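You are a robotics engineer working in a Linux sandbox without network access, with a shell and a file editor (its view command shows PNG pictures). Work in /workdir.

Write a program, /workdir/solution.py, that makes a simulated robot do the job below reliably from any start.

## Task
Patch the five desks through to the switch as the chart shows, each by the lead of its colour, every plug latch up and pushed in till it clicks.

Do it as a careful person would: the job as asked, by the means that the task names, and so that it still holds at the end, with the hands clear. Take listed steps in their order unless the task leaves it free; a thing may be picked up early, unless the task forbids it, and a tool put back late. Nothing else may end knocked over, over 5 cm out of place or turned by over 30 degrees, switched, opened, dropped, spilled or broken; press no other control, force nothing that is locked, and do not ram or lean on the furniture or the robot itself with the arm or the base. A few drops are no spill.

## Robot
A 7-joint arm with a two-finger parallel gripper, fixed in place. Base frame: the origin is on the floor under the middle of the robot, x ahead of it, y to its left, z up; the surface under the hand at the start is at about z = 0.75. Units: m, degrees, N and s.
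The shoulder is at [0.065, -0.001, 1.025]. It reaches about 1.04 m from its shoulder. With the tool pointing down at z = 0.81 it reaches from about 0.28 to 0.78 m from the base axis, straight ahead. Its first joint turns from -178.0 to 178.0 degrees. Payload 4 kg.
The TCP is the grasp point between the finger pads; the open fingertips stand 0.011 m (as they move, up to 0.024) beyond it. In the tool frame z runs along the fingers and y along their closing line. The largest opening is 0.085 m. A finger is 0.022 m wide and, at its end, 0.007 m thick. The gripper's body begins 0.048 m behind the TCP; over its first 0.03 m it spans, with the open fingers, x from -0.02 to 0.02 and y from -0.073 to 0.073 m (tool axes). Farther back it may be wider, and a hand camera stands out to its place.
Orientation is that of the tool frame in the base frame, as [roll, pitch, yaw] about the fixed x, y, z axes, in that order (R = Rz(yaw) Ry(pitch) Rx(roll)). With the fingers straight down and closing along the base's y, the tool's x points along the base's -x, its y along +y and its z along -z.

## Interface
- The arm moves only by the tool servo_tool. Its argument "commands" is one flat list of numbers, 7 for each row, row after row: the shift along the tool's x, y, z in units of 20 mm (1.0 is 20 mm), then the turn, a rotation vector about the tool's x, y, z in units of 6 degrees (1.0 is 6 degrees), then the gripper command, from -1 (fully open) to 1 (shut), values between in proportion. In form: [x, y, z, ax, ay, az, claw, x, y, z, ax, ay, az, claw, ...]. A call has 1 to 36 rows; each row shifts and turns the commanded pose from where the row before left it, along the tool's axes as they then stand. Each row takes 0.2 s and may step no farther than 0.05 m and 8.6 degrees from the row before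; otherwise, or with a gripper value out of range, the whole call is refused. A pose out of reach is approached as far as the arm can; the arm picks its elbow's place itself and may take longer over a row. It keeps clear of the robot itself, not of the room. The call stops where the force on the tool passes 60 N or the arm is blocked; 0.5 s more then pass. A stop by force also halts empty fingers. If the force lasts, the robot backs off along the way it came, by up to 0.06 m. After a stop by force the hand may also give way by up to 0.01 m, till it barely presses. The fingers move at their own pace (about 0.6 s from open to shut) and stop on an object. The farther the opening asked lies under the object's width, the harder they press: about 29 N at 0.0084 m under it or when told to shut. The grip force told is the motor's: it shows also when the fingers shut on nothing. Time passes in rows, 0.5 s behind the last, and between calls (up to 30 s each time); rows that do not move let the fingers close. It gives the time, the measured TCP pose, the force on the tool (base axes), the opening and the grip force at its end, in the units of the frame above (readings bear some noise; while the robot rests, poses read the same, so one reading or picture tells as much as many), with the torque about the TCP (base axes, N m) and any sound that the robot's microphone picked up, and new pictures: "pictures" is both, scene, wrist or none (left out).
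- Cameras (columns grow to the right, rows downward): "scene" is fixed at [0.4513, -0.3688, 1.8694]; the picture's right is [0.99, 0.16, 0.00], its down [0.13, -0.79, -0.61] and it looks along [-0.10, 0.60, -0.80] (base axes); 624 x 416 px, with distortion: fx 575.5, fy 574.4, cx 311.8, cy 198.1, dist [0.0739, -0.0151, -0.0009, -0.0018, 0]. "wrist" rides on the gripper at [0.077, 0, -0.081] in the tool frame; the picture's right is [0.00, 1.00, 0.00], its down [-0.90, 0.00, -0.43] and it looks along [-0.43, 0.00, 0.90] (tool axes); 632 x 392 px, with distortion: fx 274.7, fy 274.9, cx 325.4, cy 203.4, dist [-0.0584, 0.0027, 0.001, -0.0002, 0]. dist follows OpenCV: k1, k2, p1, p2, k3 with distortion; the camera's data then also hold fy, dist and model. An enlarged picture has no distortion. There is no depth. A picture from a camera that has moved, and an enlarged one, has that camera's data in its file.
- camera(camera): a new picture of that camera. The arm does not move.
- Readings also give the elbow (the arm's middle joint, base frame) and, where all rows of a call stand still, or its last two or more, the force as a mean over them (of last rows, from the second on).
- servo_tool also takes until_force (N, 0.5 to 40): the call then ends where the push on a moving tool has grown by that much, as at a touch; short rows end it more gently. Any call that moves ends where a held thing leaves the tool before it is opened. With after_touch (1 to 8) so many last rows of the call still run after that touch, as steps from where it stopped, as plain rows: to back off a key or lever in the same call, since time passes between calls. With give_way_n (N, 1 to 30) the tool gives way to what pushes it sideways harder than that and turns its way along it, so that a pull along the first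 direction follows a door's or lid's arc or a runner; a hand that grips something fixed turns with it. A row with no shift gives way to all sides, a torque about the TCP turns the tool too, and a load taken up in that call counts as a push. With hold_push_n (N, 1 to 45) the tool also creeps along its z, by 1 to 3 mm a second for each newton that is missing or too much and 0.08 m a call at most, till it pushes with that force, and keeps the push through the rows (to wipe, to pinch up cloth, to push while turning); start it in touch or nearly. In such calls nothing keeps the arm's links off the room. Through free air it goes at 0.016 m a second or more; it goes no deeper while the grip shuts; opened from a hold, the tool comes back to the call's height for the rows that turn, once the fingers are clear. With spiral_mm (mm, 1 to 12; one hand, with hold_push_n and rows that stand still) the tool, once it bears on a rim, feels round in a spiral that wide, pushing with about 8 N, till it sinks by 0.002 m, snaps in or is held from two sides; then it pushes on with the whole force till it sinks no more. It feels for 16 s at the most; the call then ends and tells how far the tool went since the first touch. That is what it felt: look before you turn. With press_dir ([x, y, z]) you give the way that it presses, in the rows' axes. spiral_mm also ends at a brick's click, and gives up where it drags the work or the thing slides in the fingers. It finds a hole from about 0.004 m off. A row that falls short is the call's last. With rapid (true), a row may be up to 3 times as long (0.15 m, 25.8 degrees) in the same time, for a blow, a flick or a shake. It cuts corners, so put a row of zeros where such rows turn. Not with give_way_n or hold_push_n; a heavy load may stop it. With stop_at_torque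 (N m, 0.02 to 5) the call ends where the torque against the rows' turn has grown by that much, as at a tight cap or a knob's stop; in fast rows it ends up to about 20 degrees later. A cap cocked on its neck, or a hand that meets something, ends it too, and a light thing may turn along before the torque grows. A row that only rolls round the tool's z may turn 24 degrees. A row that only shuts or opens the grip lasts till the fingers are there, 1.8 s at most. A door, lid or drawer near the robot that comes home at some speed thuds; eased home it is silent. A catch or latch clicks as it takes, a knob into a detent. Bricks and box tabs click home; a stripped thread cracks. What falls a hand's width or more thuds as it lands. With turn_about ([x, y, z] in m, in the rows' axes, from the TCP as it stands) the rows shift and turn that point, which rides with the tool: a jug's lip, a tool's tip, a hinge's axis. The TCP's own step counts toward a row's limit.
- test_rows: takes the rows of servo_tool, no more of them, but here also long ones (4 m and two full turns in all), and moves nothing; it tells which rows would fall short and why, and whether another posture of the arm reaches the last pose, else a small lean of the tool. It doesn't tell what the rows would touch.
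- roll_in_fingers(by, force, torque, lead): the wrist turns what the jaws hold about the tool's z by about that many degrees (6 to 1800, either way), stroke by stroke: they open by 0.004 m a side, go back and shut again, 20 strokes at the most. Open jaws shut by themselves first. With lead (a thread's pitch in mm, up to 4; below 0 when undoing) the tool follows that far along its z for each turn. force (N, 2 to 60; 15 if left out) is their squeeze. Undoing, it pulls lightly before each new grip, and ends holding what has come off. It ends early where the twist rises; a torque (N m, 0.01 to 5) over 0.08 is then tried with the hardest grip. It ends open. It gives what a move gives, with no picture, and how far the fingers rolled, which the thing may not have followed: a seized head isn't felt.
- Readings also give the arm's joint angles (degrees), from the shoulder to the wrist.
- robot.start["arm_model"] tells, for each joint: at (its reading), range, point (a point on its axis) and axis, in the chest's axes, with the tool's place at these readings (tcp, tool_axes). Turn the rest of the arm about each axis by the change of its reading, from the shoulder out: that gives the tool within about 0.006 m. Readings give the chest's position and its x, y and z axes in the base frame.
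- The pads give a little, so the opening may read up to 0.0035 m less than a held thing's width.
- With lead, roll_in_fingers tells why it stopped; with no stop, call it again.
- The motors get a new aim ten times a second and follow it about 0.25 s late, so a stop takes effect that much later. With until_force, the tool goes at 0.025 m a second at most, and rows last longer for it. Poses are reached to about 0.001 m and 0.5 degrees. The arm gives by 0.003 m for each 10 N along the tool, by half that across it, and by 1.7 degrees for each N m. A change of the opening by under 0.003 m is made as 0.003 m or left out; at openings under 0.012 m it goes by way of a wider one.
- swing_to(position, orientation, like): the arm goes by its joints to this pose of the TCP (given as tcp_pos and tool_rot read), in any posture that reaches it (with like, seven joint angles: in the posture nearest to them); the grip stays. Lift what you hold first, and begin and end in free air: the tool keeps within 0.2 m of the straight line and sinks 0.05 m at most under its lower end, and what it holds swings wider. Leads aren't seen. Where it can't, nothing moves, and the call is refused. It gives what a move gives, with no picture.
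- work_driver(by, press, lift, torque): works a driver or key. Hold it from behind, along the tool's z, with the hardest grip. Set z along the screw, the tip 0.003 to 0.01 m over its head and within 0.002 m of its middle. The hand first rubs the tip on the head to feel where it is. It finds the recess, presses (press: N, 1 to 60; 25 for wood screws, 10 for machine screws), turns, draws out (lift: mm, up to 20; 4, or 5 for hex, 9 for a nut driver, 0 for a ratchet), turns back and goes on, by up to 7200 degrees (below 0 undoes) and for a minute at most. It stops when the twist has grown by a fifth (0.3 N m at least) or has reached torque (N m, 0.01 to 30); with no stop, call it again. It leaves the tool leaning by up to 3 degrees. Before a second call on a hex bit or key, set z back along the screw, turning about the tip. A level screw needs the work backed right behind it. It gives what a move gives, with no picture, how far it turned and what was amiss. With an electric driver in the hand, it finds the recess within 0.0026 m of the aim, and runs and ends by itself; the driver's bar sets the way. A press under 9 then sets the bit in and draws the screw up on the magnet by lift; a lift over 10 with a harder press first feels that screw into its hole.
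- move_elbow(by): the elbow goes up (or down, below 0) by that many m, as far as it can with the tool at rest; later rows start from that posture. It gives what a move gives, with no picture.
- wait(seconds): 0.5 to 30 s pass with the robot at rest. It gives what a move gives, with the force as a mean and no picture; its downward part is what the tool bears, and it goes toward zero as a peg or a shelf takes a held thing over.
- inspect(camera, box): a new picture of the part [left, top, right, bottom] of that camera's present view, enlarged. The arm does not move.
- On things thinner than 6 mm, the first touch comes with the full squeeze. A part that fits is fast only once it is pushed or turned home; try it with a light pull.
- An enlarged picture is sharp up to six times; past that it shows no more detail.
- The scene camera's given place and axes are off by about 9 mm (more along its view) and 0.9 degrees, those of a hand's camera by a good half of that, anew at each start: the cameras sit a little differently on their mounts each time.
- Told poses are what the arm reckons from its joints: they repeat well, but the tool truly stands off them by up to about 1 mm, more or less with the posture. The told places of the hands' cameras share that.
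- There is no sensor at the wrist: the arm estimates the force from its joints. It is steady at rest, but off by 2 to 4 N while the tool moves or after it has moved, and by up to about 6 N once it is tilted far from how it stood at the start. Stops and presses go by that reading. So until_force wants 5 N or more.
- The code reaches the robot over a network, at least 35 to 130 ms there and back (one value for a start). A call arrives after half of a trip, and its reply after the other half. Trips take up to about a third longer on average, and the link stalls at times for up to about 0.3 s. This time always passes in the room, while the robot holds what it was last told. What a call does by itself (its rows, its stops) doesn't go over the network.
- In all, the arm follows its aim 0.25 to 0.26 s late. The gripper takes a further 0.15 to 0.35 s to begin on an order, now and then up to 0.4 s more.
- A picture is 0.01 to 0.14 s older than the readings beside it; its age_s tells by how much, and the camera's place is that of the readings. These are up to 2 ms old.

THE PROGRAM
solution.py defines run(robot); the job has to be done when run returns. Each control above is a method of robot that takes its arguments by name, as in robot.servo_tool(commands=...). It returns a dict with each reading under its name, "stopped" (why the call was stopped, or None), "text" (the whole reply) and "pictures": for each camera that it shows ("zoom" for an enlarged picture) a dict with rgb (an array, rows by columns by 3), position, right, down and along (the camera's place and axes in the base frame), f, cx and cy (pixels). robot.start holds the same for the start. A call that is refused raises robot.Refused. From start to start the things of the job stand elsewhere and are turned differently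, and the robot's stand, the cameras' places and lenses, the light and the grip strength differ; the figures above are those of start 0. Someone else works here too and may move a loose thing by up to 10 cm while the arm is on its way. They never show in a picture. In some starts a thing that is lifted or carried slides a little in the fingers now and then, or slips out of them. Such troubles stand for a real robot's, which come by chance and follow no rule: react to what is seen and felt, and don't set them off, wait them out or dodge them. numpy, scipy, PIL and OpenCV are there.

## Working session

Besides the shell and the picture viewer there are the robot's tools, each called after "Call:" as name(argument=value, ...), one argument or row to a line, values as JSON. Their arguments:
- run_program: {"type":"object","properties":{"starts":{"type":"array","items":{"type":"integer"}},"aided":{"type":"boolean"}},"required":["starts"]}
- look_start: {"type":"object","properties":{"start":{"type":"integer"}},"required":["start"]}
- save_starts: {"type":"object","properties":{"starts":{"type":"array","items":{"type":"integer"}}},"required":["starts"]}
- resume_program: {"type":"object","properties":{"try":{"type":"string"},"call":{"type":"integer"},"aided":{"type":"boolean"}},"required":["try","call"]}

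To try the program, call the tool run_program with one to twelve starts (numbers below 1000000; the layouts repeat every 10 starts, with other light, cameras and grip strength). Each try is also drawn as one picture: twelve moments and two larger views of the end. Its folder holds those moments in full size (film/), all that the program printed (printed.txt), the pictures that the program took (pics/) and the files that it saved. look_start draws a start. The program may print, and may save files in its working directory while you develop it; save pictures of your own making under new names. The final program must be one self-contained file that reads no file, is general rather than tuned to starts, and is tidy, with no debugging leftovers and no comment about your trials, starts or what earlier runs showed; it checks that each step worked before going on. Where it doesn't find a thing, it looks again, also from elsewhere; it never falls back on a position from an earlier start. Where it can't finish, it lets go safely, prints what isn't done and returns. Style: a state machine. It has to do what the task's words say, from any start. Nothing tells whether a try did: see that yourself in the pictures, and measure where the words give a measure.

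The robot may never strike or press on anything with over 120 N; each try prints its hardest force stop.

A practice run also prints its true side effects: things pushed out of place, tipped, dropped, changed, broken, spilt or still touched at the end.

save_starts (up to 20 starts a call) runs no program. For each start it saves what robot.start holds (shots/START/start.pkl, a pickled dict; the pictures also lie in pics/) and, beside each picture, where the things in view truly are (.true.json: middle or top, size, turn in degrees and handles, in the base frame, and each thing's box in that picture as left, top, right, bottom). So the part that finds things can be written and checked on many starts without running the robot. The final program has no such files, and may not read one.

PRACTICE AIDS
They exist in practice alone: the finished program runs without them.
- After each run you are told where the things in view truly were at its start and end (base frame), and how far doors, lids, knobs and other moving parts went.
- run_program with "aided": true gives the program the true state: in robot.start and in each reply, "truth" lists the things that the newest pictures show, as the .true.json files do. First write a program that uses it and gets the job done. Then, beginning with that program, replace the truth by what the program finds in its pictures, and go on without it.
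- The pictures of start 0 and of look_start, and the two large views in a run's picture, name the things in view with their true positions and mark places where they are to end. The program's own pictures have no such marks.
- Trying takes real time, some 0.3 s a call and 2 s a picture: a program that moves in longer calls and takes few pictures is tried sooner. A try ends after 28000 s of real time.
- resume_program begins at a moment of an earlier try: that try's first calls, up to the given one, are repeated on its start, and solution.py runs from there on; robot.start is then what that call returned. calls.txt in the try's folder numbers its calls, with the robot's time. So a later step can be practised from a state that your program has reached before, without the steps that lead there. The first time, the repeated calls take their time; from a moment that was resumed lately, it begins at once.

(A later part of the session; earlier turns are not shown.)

```bash
cd /workdir && cat src/a_head.py src/g_grasp.py
```

```text
"""Patch five desks through to a switch as the patch chart shows.

The wrist camera finds the two boxes, calibrates its own mount on their jacks and labels, and
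reads the chart.  Then, plug by plug: look, grip from above, carry, measure plug and jack in one
picture, push till the latch clicks, let go.  `Job` is the state machine.
"""
import math
from collections import Counter
from dataclasses import dataclass, field, replace
from enum import Enum, auto
from itertools import combinations, permutations, product

import cv2
import numpy as np
from scipy import ndimage
from scipy.optimize import least_squares
from scipy.spatial.distance import cdist
from scipy.spatial.transform import Rotation

MM = 0.001
UP = np.array([0.0, 0.0, 1.0])
TABLE_Z = 0.75
WORKING_WIDTH = 1.06
LEADS = 5

# The boxes.  Heights are above the table.
PORTS, PITCH = 6, 38 * MM
BOX_WIDTH, BOX_DEPTH, BOX_HEIGHT = 249 * MM, 105 * MM, 60 * MM
JACK_HEIGHT, FRAME_HEIGHT = 30 * MM, 30.9 * MM
FRAME_SIZE, LABEL_SIZE, LABEL_BACK = (19.2 * MM, 18.9 * MM), (33.4 * MM, 22.5 * MM), 15.1 * MM

# A plug, from the middle of its coloured boot: x toward the nose, z toward the latch.
BOOT = np.array([12.2, 7.0, 6.0]) * MM
NOSE = np.array([30.2, 5.85, 4.05]) * MM
TAIL = -22.4 * MM
SEATED = 13.5 * MM
CABLE_LENGTH, CABLE_WIDTH = 0.555, 4.6 * MM

# The hand.
FULL_GAP, OPEN = 85 * MM, 22 * MM
TIP, HOVER = 24.5 * MM, 100 * MM
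# Its outline beside the jaws: height over the fingertips, and how far it stands out from a pad.
HAND = np.array([[0, 7.5], [6, 10], [12, 13], [39, 14], [46, 29], [60, 37], [80, 48]]) * MM

# The arm: its shoulder, the way from its wrist to the TCP, and how far it gives for each newton.
SHOULDER = np.array([0.065, 0.0, 1.025])
WRIST, GIVE = 0.31, 0.3 * MM


def unit(v):
    return np.asarray(v, float) / np.linalg.norm(v)


def wrap(degrees):
    return (degrees + 180) % 360 - 180


def bearing(v):
    return math.degrees(math.atan2(v[1], v[0]))


def level_axes(heading):
    """Columns: ahead, left and up, for a heading in degrees."""
    return Rotation.from_euler("z", heading, degrees=True).as_matrix()


def tool_axes(heading, lean=0.0):
    """Fingers down, or leaning ahead; they close across the heading and the camera is behind."""
    return Rotation.from_euler("yz", [180 - lean, heading], degrees=True).as_matrix()


def rectangle(middle, a, b):
    return np.array([middle - a - b, middle + a - b, middle + a + b, middle - a + b])


def stretch(pos, heading=0.0, lean=0.0):
    """How far the wrist is from the shoulder.  The elbow is straight at 0.73."""
    return np.linalg.norm(pos - WRIST * tool_axes(heading, lean)[:, 2] - SHOULDER)


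def lean_for(pos, heading, most=16):
    """The least lean that brings the pose within easy reach."""
    return min(range(0, most + 1, 4), key=lambda lean: max(stretch(pos, heading, lean), 0.695))
@dataclass
class Grasp:
    """The tool's pose with the open fingertips on the table.  They come down `run_up` behind it
    and slide forward, which sweeps other cables off the plug."""
    pos: np.ndarray
    axes: np.ndarray
    heading: float
    gap: float
    lean: float
    run_up: float

    @property
    def landing(self):
        return self.pos - level_axes(self.heading)[:, 0] * self.run_up


def rolled_axes(heading, lean, roll):
    return Rotation.from_rotvec(level_axes(heading)[:, 0] * math.radians(roll)).as_matrix() @ tool_axes(heading, lean)


def grasp_at(bench, point, heading, gap, lean=0.0, roll=0.0, run_up=0.0):
    axes = rolled_axes(heading, lean, roll)
    tips = bench.above(point, np.abs(axes[2, :2]) @ [11 * MM, gap / 2 + 7 * MM])
    return Grasp(tips - axes[:, 2] * TIP, axes, heading, gap, lean, run_up)


def hand_is_clear(plan, pos, axes, gap, margin=2 * MM):
    """Whether the hand can come straight down to this pose past the boxes and the seated plugs."""
    heights = np.arange(0, 80, 3) * MM
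    out, half = gap / 2 + np.interp(heights, *HAND.T), np.where(heights < 37 * MM, 11 * MM, 14 * MM)
    points = pos + np.vstack([np.column_stack([x * half, y * out, TIP - heights])
                              for x in (-1, 0, 1) for y in (-1, -0.5, 0, 0.5, 1)]) @ axes.T
    low = points[points[:, 2] < plan.bench.table + BOX_HEIGHT + margin]
    if any((box.distance(low) < margin).any() for box in plan.bench.boxes):
        return False
    for plug in plan.seated:
        x, y, z = ((low - plug.pos) @ plug.axes).T
        if ((x > TAIL - 8 * MM) & (np.abs(y) < BOOT[1] + margin) & (z < BOOT[2] + margin)).any():
            return False
    return True


def can_reach(point, heading, lean=0.0):
    """Whether the hand can hover over this point of the table with that heading."""
    hover = np.append(point[:2], TABLE_Z + HOVER)
    return abs(wrap(heading - bearing(point - SHOULDER))) < 152 and 0.28 < stretch(hover, heading, lean) < 0.72


def clutter(plan, plugs):
    """The plan's obstacles: 1 for a cable, 4 for a plug."""
    image = np.float32(plan.leads >= 0)
    for plug in plugs:
        paint_hull(image, plan.cells(plug.hull()), 4)
    return image


def clutter_around(plan, plug, others, length):
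    """The obstacles that stay when the plug is moved with that length of its cable."""
    moved = np.zeros(plan.leads.shape, np.uint8)
    course = np.vstack([plug.at(NOSE[0]), plug.cable[:round(length / LINK)]])
    cv2.polylines(moved, [plan.cells(course).round().astype(np.int32)], False, 1, round(24 * MM / plan.cell))
    image = clutter(plan, others)
    return np.where(moved & (plan.leads == plug.lead) & (image < 4), 0, image)


def under_fingers(plan, image, grasp, start, end):
    """The image under the fingertips while they slide from `start` to `end`, behind the grasp."""
    out = np.arange(-1, 10, 1.5) + grasp.gap / 2 / MM
    points = patch(np.arange(-start / MM - 12, 12.1 - end / MM, 2), [*out, *-out])
    return plan.lookup(grasp.pos + grasp.axes[:, 2] * TIP + points @ level_axes(grasp.heading).T, image)


def is_covered(plan, plug):
    leads = plan.lookup(plug.pos + patch(range(-20, 31), (-3, 0, 3)) @ plug.axes.T)
    return ((leads >= 0) & (leads != plug.lead)).sum() > 5


def plan_grasp(plan, plug, others, lean):
    """The plainest way to take the plug by its boot with the camera behind it, or None."""
    if not can_reach(plug.pos, plug.heading):
        return None
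    image = clutter(plan, others)
    paint_hull(image, plan.cells(plug.hull(1.5 * MM)), 0)
    covered = is_covered(plan, plug)
    best_cost, best = math.inf, None
    for roll, gap, back, run_up in product((0, 8, -8, 13, -13), (22, 19), (2, 7, 11, -4), range(0, 49, 6)):
        cost = roll ** 2 / 32 + (22 - gap) / 4 + max(back, -3 * back) / 6 + run_up / 15 + (run_up > 0)
        if cost >= best_cost:
            continue
        grasp = grasp_at(plan.bench, plug.at(-back * MM), plug.heading, gap * MM, lean, roll, run_up * MM)
        landing = under_fingers(plan, image, grasp, grasp.run_up, grasp.run_up)
        if landing.mean() > 0.01:
            if covered or run_up or roll or landing.max() > 1:
                continue
            cost += 2
        if under_fingers(plan, image, grasp, grasp.run_up, 0).max() > 1:
            cost += 3
        if cost < best_cost and all(hand_is_clear(plan, pos, grasp.axes, grasp.gap) and plan.bench.to_edge(pos) > 0
                                    for pos in (grasp.pos, grasp.landing)):
            best_cost, best = cost, grasp
    return best


def crowding(plan, image, pos, heading):
    """How poor a place this is for a plug that is to be picked up."""
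    bench, axes = plan.bench, level_axes(heading)
    near = plan.lookup(pos + patch(range(-36, 37, 3), range(-27, 28, 3)) @ axes.T, image).mean()
    wide = plan.lookup(pos + patch(range(-54, 55, 6), range(-48, 49, 6)) @ axes.T, image).mean()
    ahead, left, _ = (pos - bench.middle) @ bench.axes
    astray = max(0, 85 * MM - bench.room(pos)) + max(0, ahead + 60 * MM) + 3 * max(0, 50 * MM - bench.to_edge(pos), abs(left) - 0.4)
    grasp = grasp_at(bench, pos, heading, OPEN)
    awkward = not (can_reach(pos, heading - 15) and can_reach(pos, heading + 15) and hand_is_clear(plan, grasp.pos, grasp.axes, OPEN, 12 * MM))
    return 30 * near + 15 * wide + astray / (15 * MM) + 4 * awkward


def plan_tow(plan, plug, others, skip=0):
    """A grasp on the plug's cable, and points and headings for the hand that bring the plug into
    the open.  None if the cable has no free stretch."""
    bench, image = plan.bench, clutter(plan, others)
    best_cost, best = math.inf, None
    for k in range(3 + skip, min(len(plug.cable) - 3, round(0.6 * CABLE_LENGTH / LINK)), 2):
        length = k * LINK
        if length / (60 * MM) + 1 > best_cost:
            break
        spot, heading = plug.cable[k], bearing(plug.cable[k - 2] - plug.cable[k + 2])
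        grasp = grasp_at(bench, spot, heading if can_reach(spot, heading) else heading + 180, 17 * MM)
        if (under_fingers(plan, image, grasp, 2 * MM, -2 * MM).mean() > 0.01 or bench.to_edge(spot) < 15 * MM
                or not can_reach(spot, grasp.heading) or not hand_is_clear(plan, grasp.pos, grasp.axes, grasp.gap, 3 * MM)):
            continue
        liftable = plug.score and length < 90 * MM and not plan.on_top(plug, length + 30 * MM)
        around = clutter_around(plan, plug, others, length + (0.03 if liftable else 0.1))
        cost, path = (plan_swing if liftable else plan_pull)(plan, plug, around, grasp, length, best_cost - length / (60 * MM))
        if path:
            best_cost, best = cost + length / (60 * MM), (grasp, path)
    return best


def may_tow(plan, plug, grasp, length, hand, turn):
    """Whether the hand may go there with the cable, held that far from the plug."""
    def strain(point):
        left = (point - bench.middle) @ bench.axes[:, 1]
        taut = [np.linalg.norm(point - seated.at(TAIL)) + length + plug.unseen + 50 * MM - CABLE_LENGTH
                for seated in plan.seated if seated.lead == plug.lead]
        return np.array([55 * MM - bench.to_edge(point), abs(left) - WORKING_WIDTH / 2, *taut])

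    bench, heading = plan.bench, grasp.heading + turn
    return ((strain(hand) <= np.maximum(strain(grasp.pos), 0)).all() and can_reach(hand, heading)
            and hand_is_clear(plan, hand, tool_axes(heading), grasp.gap, 3 * MM))


def plan_pull(plan, plug, around, grasp, length, best_cost):
    """The cheapest straight pull that trails the plug into the open, and its cost."""
    rod, best = (plug.pos - grasp.pos)[:2], None
    reach, k = np.linalg.norm(rod) + plug.unseen, round(length / LINK)
    for angle in range(-100, 101, 20):
        way, path = level_axes(bearing(plug.cable[k + 2] - plug.cable[k - 2]) + angle)[:, 0], []
        trailer, turn = grasp.pos[:2] + unit(rod) * reach, 0
        for n in range(1, 31):
            hand, cost = grasp.pos + way * n * 10 * MM, n / 10 + abs(angle) / 150
            trailer = hand[:2] + unit(trailer - hand[:2]) * reach
            turn += np.clip(wrap(bearing(trailer - hand[:2]) - bearing(rod) - turn), -7, 7)
            if cost > best_cost or not may_tow(plan, plug, grasp, length, hand, turn):
                break
            path.append((hand + UP * 18 * MM, grasp.heading + turn))
            if n >= 4 and n % 2 == 0:
                trailing = plug.heading if reach > 0.15 else bearing(rod)
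                cost += crowding(plan, around, plan.bench.above(trailer, BOOT[2]), trailing + turn)
                if cost < best_cost:
                    best_cost, best = cost, [(grasp.pos + UP * 18 * MM, grasp.heading), path[-1]]
    return best_cost, best


def plan_swing(plan, plug, around, grasp, length, best_cost):
    """The cheapest way to lift the plug by a short bit of its cable and lay it in the open, and its cost."""
    rod, best = (plug.pos - grasp.pos) * [1, 1, 0], None
    for shift, turn in product(patch(range(-144, 145, 18), range(-144, 145, 18)), (0, 25, -25, 50, -50)):
        cost = np.linalg.norm(shift) / (70 * MM) + abs(turn) / 50
        hand, swung = grasp.pos + shift, level_axes(turn) @ rod
        if cost > best_cost or np.linalg.norm(shift + swung - rod) < 30 * MM:
            continue
        cost += crowding(plan, around, plan.bench.above(hand + swung, BOOT[2]), plug.heading + turn)
        if cost < best_cost and may_tow(plan, plug, grasp, length, hand, turn):
            lift, heading = UP * (length + 45 * MM), grasp.heading + turn
            best_cost, best = cost, [(grasp.pos + lift, grasp.heading), (hand + lift + unit(swung) * length / 2, heading),
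                                     (hand + UP * 18 * MM, heading)]
    return best_cost, best


def brink(bench, plug):
    """Where the plug's cable runs over the table's edge, or None."""
    return next((point for point in plug.cable if bench.to_edge(point) < 0), None)


def winding(plug, twin):
    """Above zero for a pair's left plug: its cable turns to its right, and its twin lies there."""
    ways = np.diff(plug.cable[::4], axis=0)
    turn = wrap(np.diff(np.degrees(np.arctan2(ways[:, 1], ways[:, 0])))).sum()
    return turn + 60 * unit(plug.pos - twin.pos) @ plug.axes[:, 1]


@dataclass(eq=False)
class Siding:
    """Where a lead waits for its turn: the places of its plugs, then points along it.  With a path
    for the shut fingers, it has to be drawn there by its bend."""
    outline: np.ndarray
    cost: float
    path: list = None


def outline_of(plugs):
    return np.vstack([plugs[0].pos, plugs[-1].pos, *(plug.at(20 * MM) for plug in plugs),
                      *(plug.cable[:round(CABLE_LENGTH / LINK / len(plugs)):4] for plug in plugs)])


def hemmed_in(plan, pos, heading):
    grasp = grasp_at(plan.bench, pos, heading, OPEN)
    return not (can_reach(pos, heading) and plan.bench.to_edge(pos) > 15 * MM and hand_is_clear(plan, grasp.pos, grasp.axes, OPEN))


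def hook_at(plan, point, heading):
    """The pose that has the shut fingertips on this point, or None.  Far out they lean, and then
    turn away from the robot."""
    bench = plan.bench
    lean, turn = (np.interp(stretch(bench.above(point, HOVER)), span, [0, 30]) for span in ([0.68, 0.78], [0.78, 0.85]))
    heading += np.clip(wrap(bearing(point - SHOULDER) - heading), -turn, turn)
    hook = grasp_at(bench, point + level_axes(heading)[:, 0] * min(lean / 3, 8) * MM, heading, 0, lean)
    on_table = bench.to_edge(point) > 20 * MM and abs((point - bench.middle) @ bench.axes[:, 1]) < WORKING_WIDTH / 2
    return hook if on_table and can_reach(hook.pos, heading, lean) and hand_is_clear(plan, hook.pos, hook.axes, 0, 4 * MM) else None


def find_bend(plan, plugs, others):
    """The middle of a free lead's cable and a bare spot inside that bend, or None."""
    cable, between = max((plug.cable for plug in plugs), key=len), (plugs[0].pos + plugs[1].pos) / 2
    if len(cable) * LINK < 0.58 * CABLE_LENGTH:
        return None
    k = max(range(round(0.4 * CABLE_LENGTH / LINK), min(round(0.6 * CABLE_LENGTH / LINK), len(cable) - 7)),
            key=lambda k: np.linalg.norm(cable[k] - between))
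    inward = unit(cable[k - 7] + cable[k + 7] - 2 * cable[k])
    if inward @ unit(between - cable[k]) < 0.6:
        return None
    room = ndimage.distance_transform_edt((clutter(plan, plugs + others) == 0) & (plan.leads != HIDDEN)) * plan.cell
    spots = cable[k] + patch(range(16, 31, 2), range(-6, 7, 2)) @ level_axes(bearing(inward)).T
    spot = max(spots, key=lambda spot: min(plan.lookup(spot, room), 18 * MM))
    return (cable[k], spot) if plan.lookup(spot, room) > 12 * MM else None


def plan_sidings(plan, plugs, others):
    """The places that a free lead can be drawn to by its bend.  It keeps its shape and swings into
    line like a trailer."""
    found = find_bend(plan, plugs, others)
    if not found:
        return []
    (bend, spot), outline, sidings = found, outline_of(plugs), []
    foreign = np.float32((plan.solid >= 0) & (plan.solid != plugs[0].lead))
    in_the_way = cv2.dilate(foreign, np.ones((round(14 * MM / plan.cell),) * 2))
    axis = (bend - outline[:2].mean(0)) * [1, 1, 0]
    heading = min(bearing(axis) + 90, bearing(axis) - 90, key=lambda heading: abs(wrap(heading - bearing(bend - SHOULDER))))
    contact = bend + unit(spot - bend) * (7 * MM + CABLE_WIDTH / 2)
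    for angle in range(-60, 61, 15):
        way, cost = level_axes(bearing(axis) + angle)[:, 0], 1.5 + abs(angle) / 45
        path = [hook_at(plan, spot, heading), hook_at(plan, contact, heading)]
        for n in range(1, 29):
            lag = 2 * math.atan(math.tan(math.radians(angle / 2)) * math.exp(-n * 10 * MM / np.linalg.norm(axis)))
            turn, point = angle - math.degrees(lag), contact + way * n * 10 * MM
            moved = point + (outline - contact) @ level_axes(turn).T
            path.append(hook_at(plan, point, heading + turn))
            # Leaning along their way, the fingertips would ride up on the cable.
            if any(hook is None for hook in path) or path[-1].axes[:, 2] @ way > 0.1 or plan.lookup(point, in_the_way):
                break
            cost += 0.03 + 0.5 * plan.lookup(moved[:2], in_the_way).sum()
            if n % 3 == 1 and n > 1:
                poor = sum(6 * hemmed_in(plan, pos, plug.heading + turn) for pos, plug in zip(moved, plugs))
                brim = np.interp(plan.bench.to_edge(moved).min() / MM, [0, 15, 35], [12, 3, 0])
                sidings.append(Siding(moved, cost + poor + brim, path.copy()))
    return sidings


def jostling(first, later, beneath):
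    """How much two waiting leads get in each other's way, for all pairs of their sidings.  Worst
    is to lift the first from beneath the later."""
    a, b = (np.array([siding.outline[:, :2] for siding in sidings]) for sidings in (first, later))
    gaps = cdist(a.reshape(-1, 2), b.reshape(-1, 2)).reshape(a.shape[:2] + b.shape[:2]) / MM
    touching = np.interp(gaps.min((1, 3)), [10, 25], [10 + 4 * beneath, 0])
    touching[0, 0] = 14 * beneath
    return (touching + np.interp(gaps[:, :2].min(3), [16, 34], [3, 0]).sum(1)
            + np.interp(gaps[..., :2].min(1), [16, 34], [1.5, 0]).sum(2))


def exposure(bench, seats, spots):
    """How much a lead in these seats gets in the way of plugs at these spots.  It comes to lie in
    a V that points at the robot, and covers them or shuts them in."""
    right, left = sorted(((seat.at(TAIL) - bench.middle) @ bench.axes[:, :2] for seat in seats), key=lambda tail: tail[1])
    sag = np.array([0.92 * math.sqrt(max(CABLE_LENGTH ** 2 - np.sum((left - right) ** 2), 0)) / 2, 0])
    corners = np.array([right, right - 0.2 * sag, (left + right) / 2 - sag, left - 0.2 * sag, left])
    course = np.linspace(corners[:-1], corners[1:], 20).reshape(-1, 2)
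    spots = (spots - bench.middle) @ bench.axes[:, :2]
    distance = np.linalg.norm(spots[..., None, :] - course, axis=-1).min(-1)
    inside = spots[..., 0] > np.interp(spots[..., 1], corners[1:4, 1], corners[1:4, 0], math.inf, math.inf)
    return np.interp(np.where(inside, -distance, distance) / MM, [-60, -30, 15, 55], [2.5, 6, 6, 0])
```

```bash
cd /workdir && sed -n 1,380p src/h_job.py
```

```text
STANDOFF = 19 * MM
PLAY, UNLATCHED = 1.2 * MM, 2.5 * MM  # How far out a plug may seem when it is home, and when it surely isn't.
IN_FINGERS = np.array([0.8 * MM, 1 * MM, 2 * MM, 0.005, 0.1, 0.005])  # How far off a held plug may sit.
MAX_SURVEYS, MAX_ROUNDS, MAX_SHUNTS, MAX_PUSHES, MAX_FAULTS = 3, 45, 3, 3, 8


class Caught(Exception):
    """A cable holds the hand."""


class State(Enum):
    SURVEY = auto()
    CALIBRATE = auto()
    READ = auto()
    CHOOSE = auto()
    SHUNT = auto()
    PICK = auto()
    INSPECT = auto()
    GRIP = auto()
    LIFT = auto()
    CARRY = auto()
    ALIGN = auto()
    ENTER = auto()
    PUSH = auto()
    RELEASE = auto()
    TOW = auto()
    REGRIP = auto()
    SET_DOWN = auto()
    PUT_BACK = auto()
    LET_GO = auto()
    TURN_OVER = auto()
    CHECK = auto()
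    RETIRE = auto()
    DONE = auto()


@dataclass(eq=False)
class Socket:
    """A jack that the chart wants filled."""
    lead: int
    box: Box
    index: int
    name: str
    filled: bool = False
    clicked: bool = False
    pushes: int = 0
    play: float = PLAY

    def seat(self):
        return Plug(self.lead, self.box.port(self.index, back=SEATED - NOSE[0]), self.box.axes)

    @property
    def lean(self):
        """How the hand has to lean to push a plug in here."""
        return lean_for(self.box.port(self.index, 50 * MM), self.box.heading)

    def vacate(self):
        self.filled, self.clicked, self.pushes, self.play = False, False, 0, PLAY


class Job:
    def __init__(self, robot):
        self.robot = robot
        self.arm = Arm(robot)
        self.eye = Eye(robot, self.arm)
        self.boxes, self.views, self.sockets, self.snags = [], [], [], []
        self.surveys, self.rounds, self.searches, self.faults = 0, 0, 0, 0
        self.chosen = None
        self.tries, self.shunts, self.turnings = Counter(), Counter(), {}
        self.over = [set() for _ in range(LEADS)]

    def run(self):
        state = State.SURVEY
        while state is not State.DONE:
            try:
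                state = self.step(state)
            except Exception as trouble:
                state = self.recover(state, trouble)
        if not self.sockets:
            print("Not done: the boxes or the chart could not be made out.")
        for socket in self.sockets:
            if not socket.filled:
                print("Not done:", socket.name)

    def step(self, state):
        return getattr(self, state.name.lower())()

    def recover(self, state, trouble):
        """After a refused call or a picture that made no sense: lets go safely and starts afresh."""
        print(f"{state.name} was given up: {trouble!r}")
        self.faults += 1
        self.arm.aim_here()
        if state is State.RETIRE:
            return State.DONE
        if self.chosen:
            self.snags.append(self.chosen)
        if state in (State.LIFT, State.CARRY, State.ALIGN, State.TURN_OVER):
            return State.SET_DOWN
        return State.LET_GO

    # Finding the boxes and reading the chart.

    def survey(self):
        """Sweeps the table for the two boxes; each further sweep looks from elsewhere."""
        self.surveys += 1
        if self.surveys > MAX_SURVEYS:
            return State.RETIRE
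        self.arm.open_to(OPEN)
        if self.arm.joints[5] > 0 or self.surveys > 1:
            self.arm.reset_posture()
        self.boxes, self.views = [], []
        start = bearing(self.arm.pos - SHOULDER)
        reach, lean, distance = ((0.6, 15, 0.38), (0.7, 25, 0.42), (0.5, 5, 0.4))[self.surveys - 1]
        for azimuth in sorted(range(-35 - 10 * self.surveys, 96 + 10 * self.surveys, 30), key=lambda a: abs(a - start)):
            self.eye.face(SHOULDER * [1, 1, 0] + level_axes(azimuth) @ [reach, 0, TABLE_Z + BOX_HEIGHT], azimuth, lean, distance)
            for box in find_boxes(self.eye.shoot()):
                if all(np.linalg.norm(box.foot - other.foot) > 0.1 for other in self.boxes):
                    self.boxes.append(box)
            if len(self.boxes) == 2:
                self.boxes.sort(key=lambda box: -bearing(box.foot))
                return State.CALIBRATE
        return State.SURVEY

    def calibrate(self):
        for k, turn, lean, distance, slant in [(0, 0, 25, 0.27, 15), (0, 80, 0, 0.28, 12), (0, -65, 5, 0.30, 12),
                                               (1, -90, 0, 0.28, 12), (1, 0, 30, 0.27, 15), (1, 60, 5, 0.30, 12)]:
            box = self.boxes[k]
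            self.eye.face(box.foot + UP * 45 * MM, box.heading + turn + 5 * (self.surveys - 1), lean, distance, slant)
            view = self.eye.shoot(box.marks(), 20)
            self.views.append((view, bright_quads(view)))
            self.eye.mount, self.boxes, counts, miss = calibrate(self.views, self.boxes, self.eye.mount)
        self.say("calibrated", counts, miss)
        return State.READ if min(counts) >= 2 * PORTS and miss < 0.6 else State.SURVEY

    def read(self):
        """Reads the labels and the chart, from one place after another, till they agree."""
        bench = self.bench = Bench(self.boxes)
        views = [view for view, _ in self.views]
        self.stand_back()
        white = bench.survey_table(self.eye.shoot())
        ahead, left, _ = bench.axes.T
        for side, lean, distance in ((0, 40, 0.42), (0.03, 50, 0.42), (-0.06, 45, 0.4), (0, 35, 0.48)):
            for box in self.boxes:
                box.names = read_labels(views, box)
            middle = bench.spot(0.17, side, 0.14)
            self.eye.face(middle, bench.heading, lean, distance)
            rows = read_chart(self.eye.shoot(rectangle(middle, left * 0.2, ahead * 0.06 + UP * 0.12)), white, self.boxes)
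            self.say("chart", bench.depth, [(a, round(b), c) for a, b, c in rows])
            self.sockets = self.sockets_for(rows)
            if self.sockets:
                self.palette = Palette(white, [hue for _, hue, _ in rows])
                return State.CHOOSE
            for box in self.boxes:
                self.eye.face(box.port(2.5, BOX_HEIGHT, LABEL_BACK), box.heading, lean - 30, 0.28)
                views.append(self.eye.shoot(box.marks(), 20))
        return State.SURVEY

    def sockets_for(self, rows):
        """The jacks that the chart's rows name; none unless each row joins one box to the other."""
        names = [name for desk, _, port in rows for name in (desk, port)]
        if len(rows) != LEADS or None in names or len(set(names)) < len(names):
            return []
        for boxes in (self.boxes, self.boxes[::-1]):
            if all(box.names.count(name) == 1 for box, name in zip(boxes * LEADS, names)):
                return [Socket(lead, box, box.names.index(name), f"{colour_name(hue)} lead in {name}")
                        for lead, (desk, hue, port) in enumerate(rows) for box, name in zip(boxes, (desk, port))]
        return []

    # Choosing a plug.

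    def withdraw(self, to, heading, lean):
        """Moves the empty hand away from its work, feeling for a cable that has caught on a finger."""
        guard = {"until_force": 11} if len(self.seated()) > 1 else {}
        for _ in range(3):
            arrived = self.arm.travel(to, heading, lean, **guard)
            if not self.arm.stopped:
                return arrived
            self.unhook()
        raise Caught

    def unhook(self):
        """Opens wide and passes over the jacks: there the cable's own pull draws it off the finger."""
        arm, bench = self.arm, self.bench
        side = np.clip((arm.aim - bench.middle) @ bench.axes[:, 1], -0.1, 0.1)
        self.say("unhook", (arm.aim - bench.middle) @ bench.axes / MM, arm.force @ bench.axes)
        arm.line(bench.spot(-0.06, side, 0.11), until_force=20)
        if arm.pos[2] > bench.table + 0.08:
            arm.open_to(FULL_GAP)
            arm.line(bench.spot(0.02, side, 0.11), until_force=20)
            arm.line(bench.above(arm.aim, 0.28), until_force=11)
            arm.open_to(OPEN)

    def stand_back(self, side=0.0):
        """Takes the hand high above the table, from where the camera sees all of it."""
        arm, bench = self.arm, self.bench
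        pose = bench.spot(-0.165, side, 0.35), bench.heading, -6
        if arm.aim[2] < bench.table + 0.125:
            self.withdraw(bench.above(arm.aim, 0.13), arm.heading, arm.lean)
        if not self.withdraw(*pose) or abs(arm.joints[2]) > 120 or arm.joints[5] > 0:
            arm.reset_posture()
            arm.travel(*pose)
        if abs(arm.joints[2]) > 70:
            arm.raise_elbow()

    def seated(self):
        return [socket.seat() for socket in self.sockets if socket.filled]

    def anchor(self, lead):
        """The lead's plug that is in its jack already, or None."""
        return next((plug for plug in self.seated() if plug.lead == lead), None)

    def overview(self):
        bench, side = self.bench, (0, 0.15, -0.15)[self.searches % 3]
        self.stand_back(side)
        ahead, left, _ = bench.axes.T
        views = [self.eye.shoot(rectangle(bench.spot(-0.15, side + half), left * 0.14, ahead * 0.16)) for half in (0.12, -0.12)]
        views.append(self.eye.shoot())
        return Plan(views, self.palette, bench, self.seated(), bench.spot(-0.15, side), bench.axes, (0.24, 0.55), MM)

    def failures(self, plug):
        """How often the plug has been tried in vain where it lies now.  Out of reach counts as once."""
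        out_of_reach = not can_reach(plug.pos, plug.heading) or self.bench.to_edge(plug.pos) < 0
        tries = sum(old.lead == plug.lead and np.linalg.norm(old.pos - plug.pos) < 15 * MM for old in self.snags)
        return 2 * tries + 1 if out_of_reach else tries

    def snag(self, state):
        self.snags.append(self.chosen)
        return state

    def sidings(self, lead, plugs):
        """Where the lead may wait: first where it lies, then where it can be drawn to."""
        poor = sum(6 * bool(hemmed_in(self.plan, plug.pos, plug.heading) or self.failures(plug)) for plug in plugs)
        sidings = [Siding(outline_of(plugs), poor)]
        if len(plugs) == 2 and self.shunts[lead] < MAX_SHUNTS:
            burden = set.union(*map(self.plan.on_top, plugs)) - {HIDDEN}
            for siding in plan_sidings(self.plan, plugs, [plug for plug in self.loose if plug.lead != lead]):
                siding.cost += 5 * len(burden) + 1.5 * self.shunts[lead]
                sidings.append(siding)
        return sidings

    def schedule(self, loose):
        """The order in which the leads get least in each other's way, and for each lead the places
        where it may wait, the best first."""
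        def arrange(order):
            own, chosen = {}, {}
            for k, lead in enumerate(order):
                exposed = np.linalg.norm([exposures[first, lead] for first in order[:k]], axis=0).sum(-1) if k else 0
                own[lead] = efforts[lead] + exposed + 8 * k * bool(self.anchor(lead)) - 12 * k * (self.tries[lead] // 6)
                chosen[lead] = own[lead].argmin()
            costs = dict(own)
            for k, lead in 2 * list(enumerate(order)):
                costs[lead] = (own[lead] + sum(jostles[first, lead][chosen[first]] for first in order[:k])
                               + sum(jostles[lead, later][:, chosen[later]] for later in order[k + 1:]))
                chosen[lead] = costs[lead].argmin()
            return (sum(own[lead][chosen[lead]] for lead in order)
                    + sum(jostles[first, later][chosen[first], chosen[later]] for first, later in combinations(order, 2))), costs

        sidings = {lead: self.sidings(lead, plugs) for lead, plugs in loose.items()}
        efforts = {lead: np.array([siding.cost for siding in sidings[lead]], float) for lead in loose}
        exposures, jostles = {}, {}
        for first, later in permutations(loose, 2):
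            seats = [socket.seat() for socket in self.sockets if socket.lead == first]
            weight = 1 + any(brink(self.bench, plug) is not None for plug in loose[later])
            exposures[first, later] = weight * exposure(self.bench, seats, np.array([siding.outline[:2] for siding in sidings[later]]))
            jostles[first, later] = jostling(sidings[first], sidings[later], later in self.over[first])
        nearest_first = sorted(loose, key=lambda lead: min(self.bench.room(plug.pos) for plug in loose[lead]))
        _, costs = min(map(arrange, permutations(nearest_first)), key=lambda arrangement: arrangement[0])
        self.say("order", tuple(costs), [round(float(np.min(c)), 1) for c in costs.values()], [round(float(c[0]), 1) for c in costs.values()], self.over)
        return {lead: [sidings[lead][k] for k in np.argsort(cost)] for lead, cost in costs.items()}

    def choose(self):
        self.rounds += 1
        empty = [socket for socket in self.sockets if not socket.filled]
        if not empty or self.rounds > MAX_ROUNDS:
            return State.CHECK
        self.plan = self.overview()
        loose = {lead: self.plan.loose_plugs(lead) for lead in {socket.lead for socket in empty}}
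        self.searches = 0 if all(loose.values()) else self.searches + 1
        loose = {lead: plugs for lead, plugs in loose.items() if plugs}
        if not loose:
            return State.CHOOSE
        self.loose, self.doubted = [plug for plugs in loose.values() for plug in plugs], []
        for lead, plugs in loose.items():
            # A crossing that was seen once counts for as long as the two leads touch.
            self.over[lead] = self.over[lead].union(*map(self.plan.on_top, plugs)) & self.plan.touching(lead) & set(loose)
        order = self.schedule(loose)
        moves = [(lead, sidings[0]) for lead, sidings in order.items() if sidings[0].path]
        if moves:
            self.move = min(moves, key=lambda move: (len(self.over[move[0]]), move[1].cost))
            return State.SHUNT
        # A lead that is woven into a half-patched one gets one end plugged in before it can be hauled away.
        first = next(iter(order))
        woven = self.over[first] if self.anchor(first) else ()
        lead = next((lead for lead in order if lead in woven and not self.anchor(lead) and self.tries[lead] < 4), first)
        self.tries[lead] += 1
        self.move = next(((lead, siding) for siding in order[lead] if siding.path), None)
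        plugs, sockets = loose[lead], sorted((s for s in empty if s.lead == lead), key=lambda s: -bearing(s.box.foot))
        # The left plug of a pair goes to the left box, so that the lead isn't crossed.
        if len(plugs) == 2:
            self.pairs = list(zip(max(permutations(plugs), key=lambda pair: winding(*pair)), sockets))
        else:
            self.pairs = list(product(plugs, sockets))
        return State.PICK

    def shunt(self):
        """Sets the shut fingers down inside a lead's bend, and draws it to where the patched leads
        won't come to lie on its plugs."""
        arm, (lead, siding) = self.arm, self.move
        self.shunts[lead] += 1
        self.say("shunt", lead, (siding.path[0].pos - self.bench.middle) @ self.bench.axes / MM, (siding.path[-1].pos - self.bench.middle) @ self.bench.axes / MM, round(siding.path[-1].heading - siding.path[0].heading), round(siding.path[-1].lean), ((siding.outline[:2] - self.bench.middle) @ self.bench.axes[:, :2] / MM).ravel())
        shift = self.plan.parallax(siding.path[0].pos)
        height = self.reach_for(siding.path[0], shift)
        self.say("touched", height)
        if abs(height) < 2.5 * MM:
            path = siding.path + siding.path[-2:-1]
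            arm.follow([(hook.pos + shift + UP * (height + 0.7 * MM), hook.axes) for hook in path], until_force=9)
        arm.line(arm.aim + UP * 40 * MM, step=10 * MM, until_force=11)
        arm.open_to(OPEN)
        return State.CHOOSE

    def pick(self):
        """Of the lead's plugs, the one that gives least trouble.  Else the one whose jack is nearer
        to the cable, as that leaves the other plug where it lies."""
        self.plug, self.socket = min(self.pairs, key=lambda pair: (
            self.failures(pair[0]), not pair[0].score, pair[0] in self.doubted,
            np.linalg.norm(pair[0].cable.mean(0) - pair[1].seat().pos)))
        self.chosen, self.others = self.plug, [plug for plug in self.loose if plug is not self.plug]
        self.pinned = bool(self.over[self.plug.lead] or self.plan.on_top(self.plug, 0.1))
        if self.failures(self.plug) % 2:
            return State.SHUNT if self.move else State.TOW
        return State.INSPECT

    def overlook(self, point, heading):
        """The stance that has the camera above the point and a little behind it."""
        lean = lean_for(self.bench.above(point + level_axes(heading)[:, 0] * 45 * MM, HOVER + 15 * MM), heading)
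        return self.eye.stance(point, heading, lean, (self.bench.table + 0.196 - point[2]) / math.cos(math.radians(10 + lean)), 10)

    def inspect(self):
        """A close look, and the choice of a grasp."""
        plug = self.plug
        self.arm.travel(*self.overlook(plug.pos, plug.heading))
        view = self.eye.shoot(rectangle(plug.at(-15 * MM), plug.axes[:, 0] * 50 * MM, plug.axes[:, 1] * 50 * MM))
        near = Plan([view], self.palette, self.bench, self.seated(), plug.pos, plug.axes, (80 * MM, 60 * MM), 0.5 * MM)
        doubt, likeness = (10 * MM, 0.9) if plug.score else (25 * MM, 0.7)
        found = [p for p in near.search(plug.lead)
                 if np.linalg.norm(p.pos - plug.pos) < doubt and p.axes[:, 0] @ plug.axes[:, 0] > likeness]
        if not found:
            return self.snag(State.CHOOSE if plug.score else State.PICK)
        leads = self.palette.classify(view)
        self.plug = fit_plug(view, leads, found[0], np.array([3 * MM, 3 * MM, 1 * MM, 0.02, 0.03, 0.1]))
        self.plug.cable = plug.cable
        self.grasp = plan_grasp(near, self.plug, self.others, self.socket.lean)
        self.covered = is_covered(near, self.plug)
        notch = latch_notch(view, leads, self.plug)
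        self.lying = "upside down" if notch < 0.6 * MM and not self.covered else None
        self.say("near", self.plug, "notch", notch, "covered", self.covered, self.grasp)
        if not self.grasp or self.plug.score < 0.3:
            return self.snag(State.PICK)
        if notch < 1.2 * MM and len(self.pairs) > 1 and plug not in self.doubted:
            self.doubted.append(plug)
            return State.PICK
        return State.GRIP

    # Picking it up.

    def come_down(self, grasp):
        """Lowers the open fingers till they touch.  Returns how far that is above the table."""
        arm = self.arm
        arm.open_to(grasp.gap)
        if (arm.line(self.bench.above(grasp.landing, HOVER), grasp.axes, rest=0)
                and arm.line(grasp.landing + UP * 40 * MM, step=20 * MM)):
            arm.touch(-UP * 52 * MM, 7)
        return arm.pos[2] - grasp.pos[2]

    def grip(self):
        arm, plug, grasp = self.arm, self.plug, self.grasp
        height = self.come_down(grasp)
        self.say("touched", height)
        if abs(height) > 6.5 * MM:
            return self.snag(State.CHOOSE)
```

```bash
cd /workdir && sed -n 380,710p src/h_job.py
```

```text
            return self.snag(State.CHOOSE)
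        arm.line(grasp.pos + UP * (height + 0.8 * MM), step=6 * MM, until_force=10)
        arm.open_to(0)
        if arm.gap > 2 * BOOT[1] + 2 * MM and height < 3 * MM:
            # A cable lies beside the boot: grip above it.
            arm.open_to(grasp.gap)
            arm.line(arm.aim + UP * 4.7 * MM)
            arm.open_to(0)
        self.say("shut", arm.gap, (arm.pos - grasp.pos) @ plug.axes)
        on_its_side = abs(arm.gap - 2 * BOOT[2]) < 0.8 * MM
        if abs(arm.gap - 2 * BOOT[1]) > 1.2 * MM and not on_its_side:
            arm.open_to(grasp.gap)
            return self.snag(State.CHOOSE)
        local = arm.axes.T @ (self.bench.above(plug.pos, BOOT[2] + abs(arm.axes[2, 1]) * 5 * MM) - arm.pos)
        self.held = local * [1, 0, 1], tool_axes(0, self.socket.lean).T
        if self.covered or grasp.run_up:
            back = arm.aim - plug.axes[:, 0] * 45 * MM + UP * 6 * MM
            if hand_is_clear(self.plan, back, arm.aim_axes, arm.gap):
                arm.line(back, step=10 * MM, rest=0)
        self.lying = "on its side" if on_its_side else self.lying
        return State.LIFT

    def lead_through(self, stops, force=12):
        """Carries the plug through points and headings.  False if its cable holds it back."""
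        for to, heading in stops:
            self.arm.travel(to, heading, self.socket.lean, step=0.02, spin=6, until_force=force)
            if self.arm.stopped:
                return False
        return True

    def lift(self):
        if not self.lead_through([(self.bench.above(self.arm.aim, HOVER), self.arm.heading)], 16) or self.arm.gap < BOOT[2]:
            return State.PUT_BACK
        # A half-patched lead has no twist where it lies as it will in the end: its plug is turned there.
        return State.TURN_OVER if self.lying and not self.anchor(self.plug.lead) else State.CARRY

    def in_hand(self):
        return Plug(self.plug.lead, self.arm.pos + self.arm.axes @ self.held[0], self.arm.axes @ self.held[1])

    def holds_plug(self):
        return abs(self.arm.gap - 2 * BOOT[1]) < 3 * MM

    def pose_at(self, depth):
        """The tool's pose that has the held plug square to the jack, its tip that deep in it."""
        box = self.socket.box
        axes = box.axes @ self.held[1].T
        return self.jack + box.axes[:, 0] * (depth - NOSE[0]) - axes @ self.held[0], axes

    def depth(self):
        return (self.in_hand().at(NOSE[0]) - self.jack) @ self.socket.box.axes[:, 0]

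    def arch_from(self, anchor):
        """Points and headings that lift a half-patched lead off the table and lay it down from above."""
        arm, box = self.arm, self.socket.box
        ahead, left, _ = box.axes.T
        span = (self.jack - anchor) @ left
        side, lifted = np.sign(span), self.bench.above(arm.aim, 0.25) - anchor
        last = anchor + left * (span + side * 0.07) - ahead * 0.09 + UP * 0.09
        turn = arm.turn_to(last, box.heading + side * 45)
        return [(anchor + lifted * min(1, 0.85 * CABLE_LENGTH / np.linalg.norm(lifted)), arm.heading),
                (anchor + left * side * 0.1 - ahead * 0.15 + UP * 0.38, arm.heading + turn / 2), (last, arm.heading + turn)]

    def carry(self):
        arm, socket, bench = self.arm, self.socket, self.bench
        self.jack, self.misses = socket.box.port(socket.index), 0
        pos, axes = self.pose_at(-STANDOFF)
        anchor = self.anchor(socket.lead)
        self.say("pinned", self.pinned and bool(anchor))
        if anchor and not self.pinned and not self.lead_through(self.arch_from(anchor.at(TAIL))):
            # The cable runs under another after all: go on low.
            arm.line(bench.above(arm.aim, max(HOVER, arm.aim[2] - bench.table - 0.15)))
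        for rise in (40 * MM, -20 * MM, None):
            if self.lead_through([(bench.above(pos, HOVER), socket.box.heading)], 18):
                break
            self.say("held back", (arm.aim - bench.middle) @ bench.axes / MM, arm.force @ bench.axes)
            if rise is None or arm.gap < BOOT[2]:
                return State.PUT_BACK
            # Cables that bind on each other come free when they are slackened and drawn on another line.
            back = bench.above(arm.aim - unit((pos - arm.aim) * [1, 1, 0]) * 0.05 - bench.axes[:, 0] * 0.03, HOVER + rise)
            self.lead_through([(back, arm.heading)])
        if self.lying:
            return State.TURN_OVER
        if arm.line(pos, axes, step=0.015, rest=2):
            self.say("carried", arm.force @ socket.box.axes, arm.gap)
            return State.ALIGN
        return self.snag(State.SET_DOWN)

    # Plugging it in.

    def align(self):
        """Measures the plug in the fingers and the jack in one picture."""
        arm, box = self.arm, self.socket.box
        guess = self.in_hand()
        frame = rectangle(self.jack, box.axes[:, 1] * 13 * MM, UP * 15 * MM)
        view = self.eye.shoot(np.vstack([guess.hull(4 * MM), frame]))
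        leads = self.palette.classify(view)
        rough = fit_plug(view, leads, guess, 2 * IN_FINGERS, reach=6 * MM)
        nose = nose_tip(view, rough)
        plug = fit_plug(view, leads, guess, IN_FINGERS, nose=nose, start=rough)
        jack = locate_jack(view, box, self.socket.index)
        self.say("align", plug, (plug.pos - guess.pos) @ guess.axes / MM, nose is not None, jack is not None and (jack - self.jack) @ box.axes / MM, latch_notch(view, leads, plug))
        if plug.score < 0.25 or not self.holds_plug():
            return State.SET_DOWN
        pitch = Rotation.from_matrix(tool_axes(0) @ arm.axes.T @ plug.axes).as_rotvec(degrees=True)[1]
        self.held = arm.axes.T @ (plug.pos - arm.pos), tool_axes(0, pitch).T
        self.sight = arm.axes.T @ unit(plug.at(NOSE[0]) - view.pos)
        if jack is not None:
            self.jack = jack
        if abs(pitch - self.socket.lean) > 17 or not hand_is_clear(self.plan, *self.pose_at(SEATED - 4 * MM), arm.gap, 0):
            return State.SET_DOWN
        return State.ENTER

    def enter(self):
        """Brings the nose into the jack's mouth."""
        arm, ahead = self.arm, self.socket.box.axes[:, 0]
        arm.heard = ""
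        arm.line(*self.pose_at(-5 * MM), step=6 * MM)
        arm.touch(ahead * (SEATED + 8 * MM), 8)
        met = self.depth()
        self.say("met", met)
        if self.holds_plug() and met < 3 * MM:
            self.misses += 1
            if self.misses == 1 and -10 * MM < met < -1.2 * MM:
                # The picture gave the nose's line of sight; the touch tells how far along it the nose is.
                self.held = self.held[0] - self.sight * met / (arm.axes @ self.sight @ ahead), self.held[1]
                arm.line(arm.aim - ahead * 5 * MM, rest=0)
                return State.ENTER
            arm.press(ahead, 15, 10, spiral_mm=3)
            self.say("spiral", self.depth())
            if self.depth() > 3 * MM:
                self.square_up()
        if self.holds_plug() and self.depth() > 2.5 * MM:
            return State.PUSH
        arm.line(*self.pose_at(-STANDOFF), step=8 * MM, rest=2)
        return State.ALIGN if self.misses < 4 and self.holds_plug() else State.SET_DOWN

    def square_up(self):
        """Feeling for the mouth leaves the plug askew: turns it square about its nose."""
        depth = self.depth()
        self.jack = self.in_hand().at(NOSE[0]) - self.socket.box.axes[:, 0] * depth
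        self.arm.line(*self.pose_at(depth - 0.5 * MM))

    def push(self):
        """Presses harder and harder till the latch clicks, then once more to the stop."""
        arm, socket = self.arm, self.socket
        ahead = socket.box.axes[:, 0]
        for force in (17, 24, 31, 38, 45)[:5 if socket.pushes and not socket.clicked else 4]:
            arm.press(ahead, force, 9)
            self.say("pressed", force, self.depth(), arm.force @ socket.box.axes, arm.heard)
            if "snap" in arm.heard:
                arm.press(ahead, force, 5)
                break
        arm.relax(ahead)
        self.say("home", self.depth(), arm.force @ socket.box.axes)
        socket.pushes += 1
        if not socket.clicked and "snap" not in arm.heard and socket.pushes >= MAX_PUSHES:
            if arm.line(*self.pose_at(-STANDOFF), step=4 * MM, until_force=20):
                socket.vacate()
                return State.SET_DOWN
        return State.RELEASE

    def release(self):
        arm, socket = self.arm, self.socket
        arm.open_to(OPEN)
        arm.line(arm.aim - socket.box.axes[:, 0] * 3 * MM + UP * 5 * MM, rest=0)
        socket.clicked |= "snap" in arm.heard
        self.withdraw(self.bench.above(arm.aim, HOVER), socket.box.heading, socket.lean)
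        if self.judge(socket):
            return State.REGRIP
        if socket.filled:
            self.snags.clear()
        return State.CHOOSE

    def judge(self, socket):
        """Looks at the jack, up to three times, and notes whether it is done.  True if its plug
        wants another push."""
        seat = socket.seat()
        for side, turn in ((0, 0), (25 * MM, 15), (-25 * MM, -15)):
            self.withdraw(*self.overlook(seat.at(0, side), socket.box.heading + turn))
            view = self.eye.shoot(seat.hull(12 * MM))
            leads = self.palette.classify(view)
            paint_hull(leads, view.project(block(seat.pos, seat.axes, [NOSE[0] - SEATED, -0.03, 8 * MM], [0.06, 0.03, 0.03])), BARE)
            plug = fit_plug(view, leads, seat, np.array([6 * MM, 1.5 * MM, 0.3 * MM, 0.02, 0.03, 0.05]), reach=5 * MM)
            self.say("seat", plug, (plug.pos - seat.pos) @ seat.axes / MM, latch_notch(view, leads, plug))
            if plug.score > 0.35:
                break
        else:
            socket.vacate()
            return False
        self.socket, self.plug = socket, plug
        short = (seat.pos - plug.pos) @ seat.axes[:, 0]
        socket.clicked &= short < UNLATCHED
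        if socket.clicked:
            socket.filled = short < socket.play
            socket.play = max(PLAY, short + 0.8 * MM) if socket.filled else UNLATCHED
        else:
            socket.filled = short < 0.8 * MM and socket.pushes > 1 and latch_notch(view, leads, plug) > 0.6 * MM
        return not socket.filled

    def regrip(self):
        """Takes hold of a plug that sits in its jack, but not home."""
        arm, socket, plug = self.arm, self.socket, self.plug
        pos = plug.at(-5 * MM, 0, -4 * MM) - tool_axes(socket.box.heading, socket.lean)[:, 2] * TIP
        arm.heard = ""
        arm.travel(self.bench.above(pos, HOVER), socket.box.heading, socket.lean)
        if arm.line(pos, step=10 * MM, until_force=8):
            arm.open_to(0)
        if self.holds_plug():
            self.held = arm.axes.T @ (plug.pos - arm.pos), tool_axes(0, socket.lean).T
            self.jack = socket.box.port(socket.index)
            return State.PUSH
        socket.pushes += 1
        if socket.pushes <= MAX_PUSHES:
            return State.RELEASE
        arm.open_to(OPEN)
        return State.CHOOSE

    # Getting at plugs that lie badly.

    def reach_for(self, grasp, shift):
        """Takes the fingers to a grasp that was planned from afar, and down till they touch."""
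        self.arm.rise_to(self.bench.table + HOVER)
        self.arm.travel(self.bench.above(grasp.pos + shift, HOVER), grasp.heading, grasp.lean)
        return self.come_down(replace(grasp, pos=grasp.pos + shift))

    def tow(self):
        """Draws a plug that the fingers can't get at into the open by its cable."""
        arm = self.arm
        tow = plan_tow(self.plan, self.plug, self.others, skip=self.failures(self.plug) // 2 * 3)
        self.say("tow", tow and ((tow[0].pos - self.bench.middle) @ self.bench.axes / MM, ("PULL", "SWING")[len(tow[1]) - 2], (tow[1][-1][0] - self.bench.middle) @ self.bench.axes / MM, round(tow[1][-1][1] - tow[0].heading)))
        if tow is None:
            return self.snag(State.CHOOSE)
        grasp, path = tow
        height = self.reach_for(grasp, self.plan.parallax(grasp.pos))
        if abs(height) < 5.5 * MM:
            arm.line(arm.aim + UP * 0.6 * MM, rest=0)
            arm.open_to(0)
            self.say("touched", height, "shut", arm.gap)
            if 0.4 < arm.gap / CABLE_WIDTH < 1.7:
                for to, heading in path:
                    if not arm.travel(to, heading, step=10 * MM, spin=6, until_force=9):
                        break
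                if hand_is_clear(self.plan, self.bench.above(arm.aim, TIP), arm.aim_axes, grasp.gap):
                    arm.touch(self.bench.above(arm.aim, TIP - 5 * MM) - arm.aim)
            arm.open_to(grasp.gap)
        return self.snag(State.CHOOSE)

    def free_place(self, near, headings, fronts):
        """The clear bit of table for the held plug that is nearest to a point, and a heading for it.
        `fronts` are the millimetres that it may lie in front of the boxes."""
        bench, anchor = self.bench, self.anchor(self.plug.lead)
        image = np.where(self.plan.leads == self.plug.lead, 0, clutter(self.plan, self.others))
        places = (bench.spot(0, (near - bench.middle) @ bench.axes[:, 1], BOOT[2])
                  + patch(-np.array(fronts), range(-126, 127, 14)) @ bench.axes.T)
        edge = brink(bench, self.chosen)

        def cost(pos, heading):
            if anchor:
                risk = 20 * (np.linalg.norm(pos - anchor.pos) > 0.8 * CABLE_LENGTH)
            else:
                # A lead that hangs over the edge mustn't be paid out any farther.
                risk = edge is not None and max(0, np.linalg.norm(self.chosen.pos - edge) + 0.05 - np.linalg.norm(pos - edge)) / (5 * MM)
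            return crowding(self.plan, image, pos, heading) + np.linalg.norm((pos - near)[:2]) / 0.08 + risk

        return min(product(places, headings), key=lambda place: cost(*place))

    def lay_down(self, pos, heading, roll=0.0):
        arm, height = self.arm, HOVER - 10 * MM
        arm.rise_to(self.bench.table + height)
        arm.travel(self.bench.above(pos, height), heading, arm.lean, step=0.02, spin=6, until_force=12)
        if arm.stopped:
            roll = 0
        axes = rolled_axes(arm.heading, arm.lean, roll)
        arm.line(arm.aim + (arm.aim_axes - axes) @ self.held[0], axes, until_force=15)
        arm.touch(-UP * (arm.aim[2] - self.bench.table))

    def set_down(self):
        """Lays the held plug on a free bit of table."""
        if self.arm.gap > 3 * MM:
            self.lay_down(*self.free_place(self.arm.aim, self.arm.heading + np.array([0, -30, 30]), range(90, 190, 14)))
        return State.LET_GO

    def put_back(self):
        """Takes a plug whose cable is caught back to where it lay."""
        if self.arm.gap > 3 * MM:
            self.lay_down(self.grasp.pos, self.grasp.heading)
        return self.snag(State.LET_GO)

    def let_go(self):
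        if self.faults <= MAX_FAULTS + 1:
            self.arm.open_to(OPEN)
        if self.faults > MAX_FAULTS:
            return State.RETIRE
        return State.CHOOSE if self.sockets else State.SURVEY

    def turn_over(self):
        """Lays the held plug down on an edge, so that it tips onto its next side.  If it sprang
        back last time, that is the other edge."""
        arm, lead = self.arm, self.plug.lead
        lying, roll, repeats = self.turnings.get(lead, (None, 60, 0))
        if lying == self.lying:
            roll, repeats = -roll, repeats + 1
        self.turnings[lead] = self.lying, roll, repeats
        self.lay_down(*self.free_place(arm.aim, self.bench.heading + np.array([0, -20, 20]), (130, 145, 160)), roll)
        arm.open_to(OPEN + 6 * MM)
        arm.line(arm.aim - arm.aim_axes[:, 2] * 30 * MM, step=6 * MM, until_force=11)
        arm.line(self.bench.above(arm.aim, HOVER), until_force=11)
        return self.snag(State.CHOOSE) if repeats > 1 else State.CHOOSE

    # Finishing.

    def check(self):
        """A last look at every plug, as later work may have loosened one."""
        self.stand_back()
        for socket in sorted(self.sockets, key=lambda s: bearing(s.seat().pos)):
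            if socket.filled and self.judge(socket) and self.rounds <= MAX_ROUNDS:
                return State.REGRIP
        done = all(socket.filled for socket in self.sockets)
        return State.RETIRE if done or self.rounds > MAX_ROUNDS else State.CHOOSE

    def retire(self):
        if self.sockets:
            self.stand_back()
        return State.DONE

    def say(self, *what):
        pass


def run(robot):
    Job(robot).run()
```

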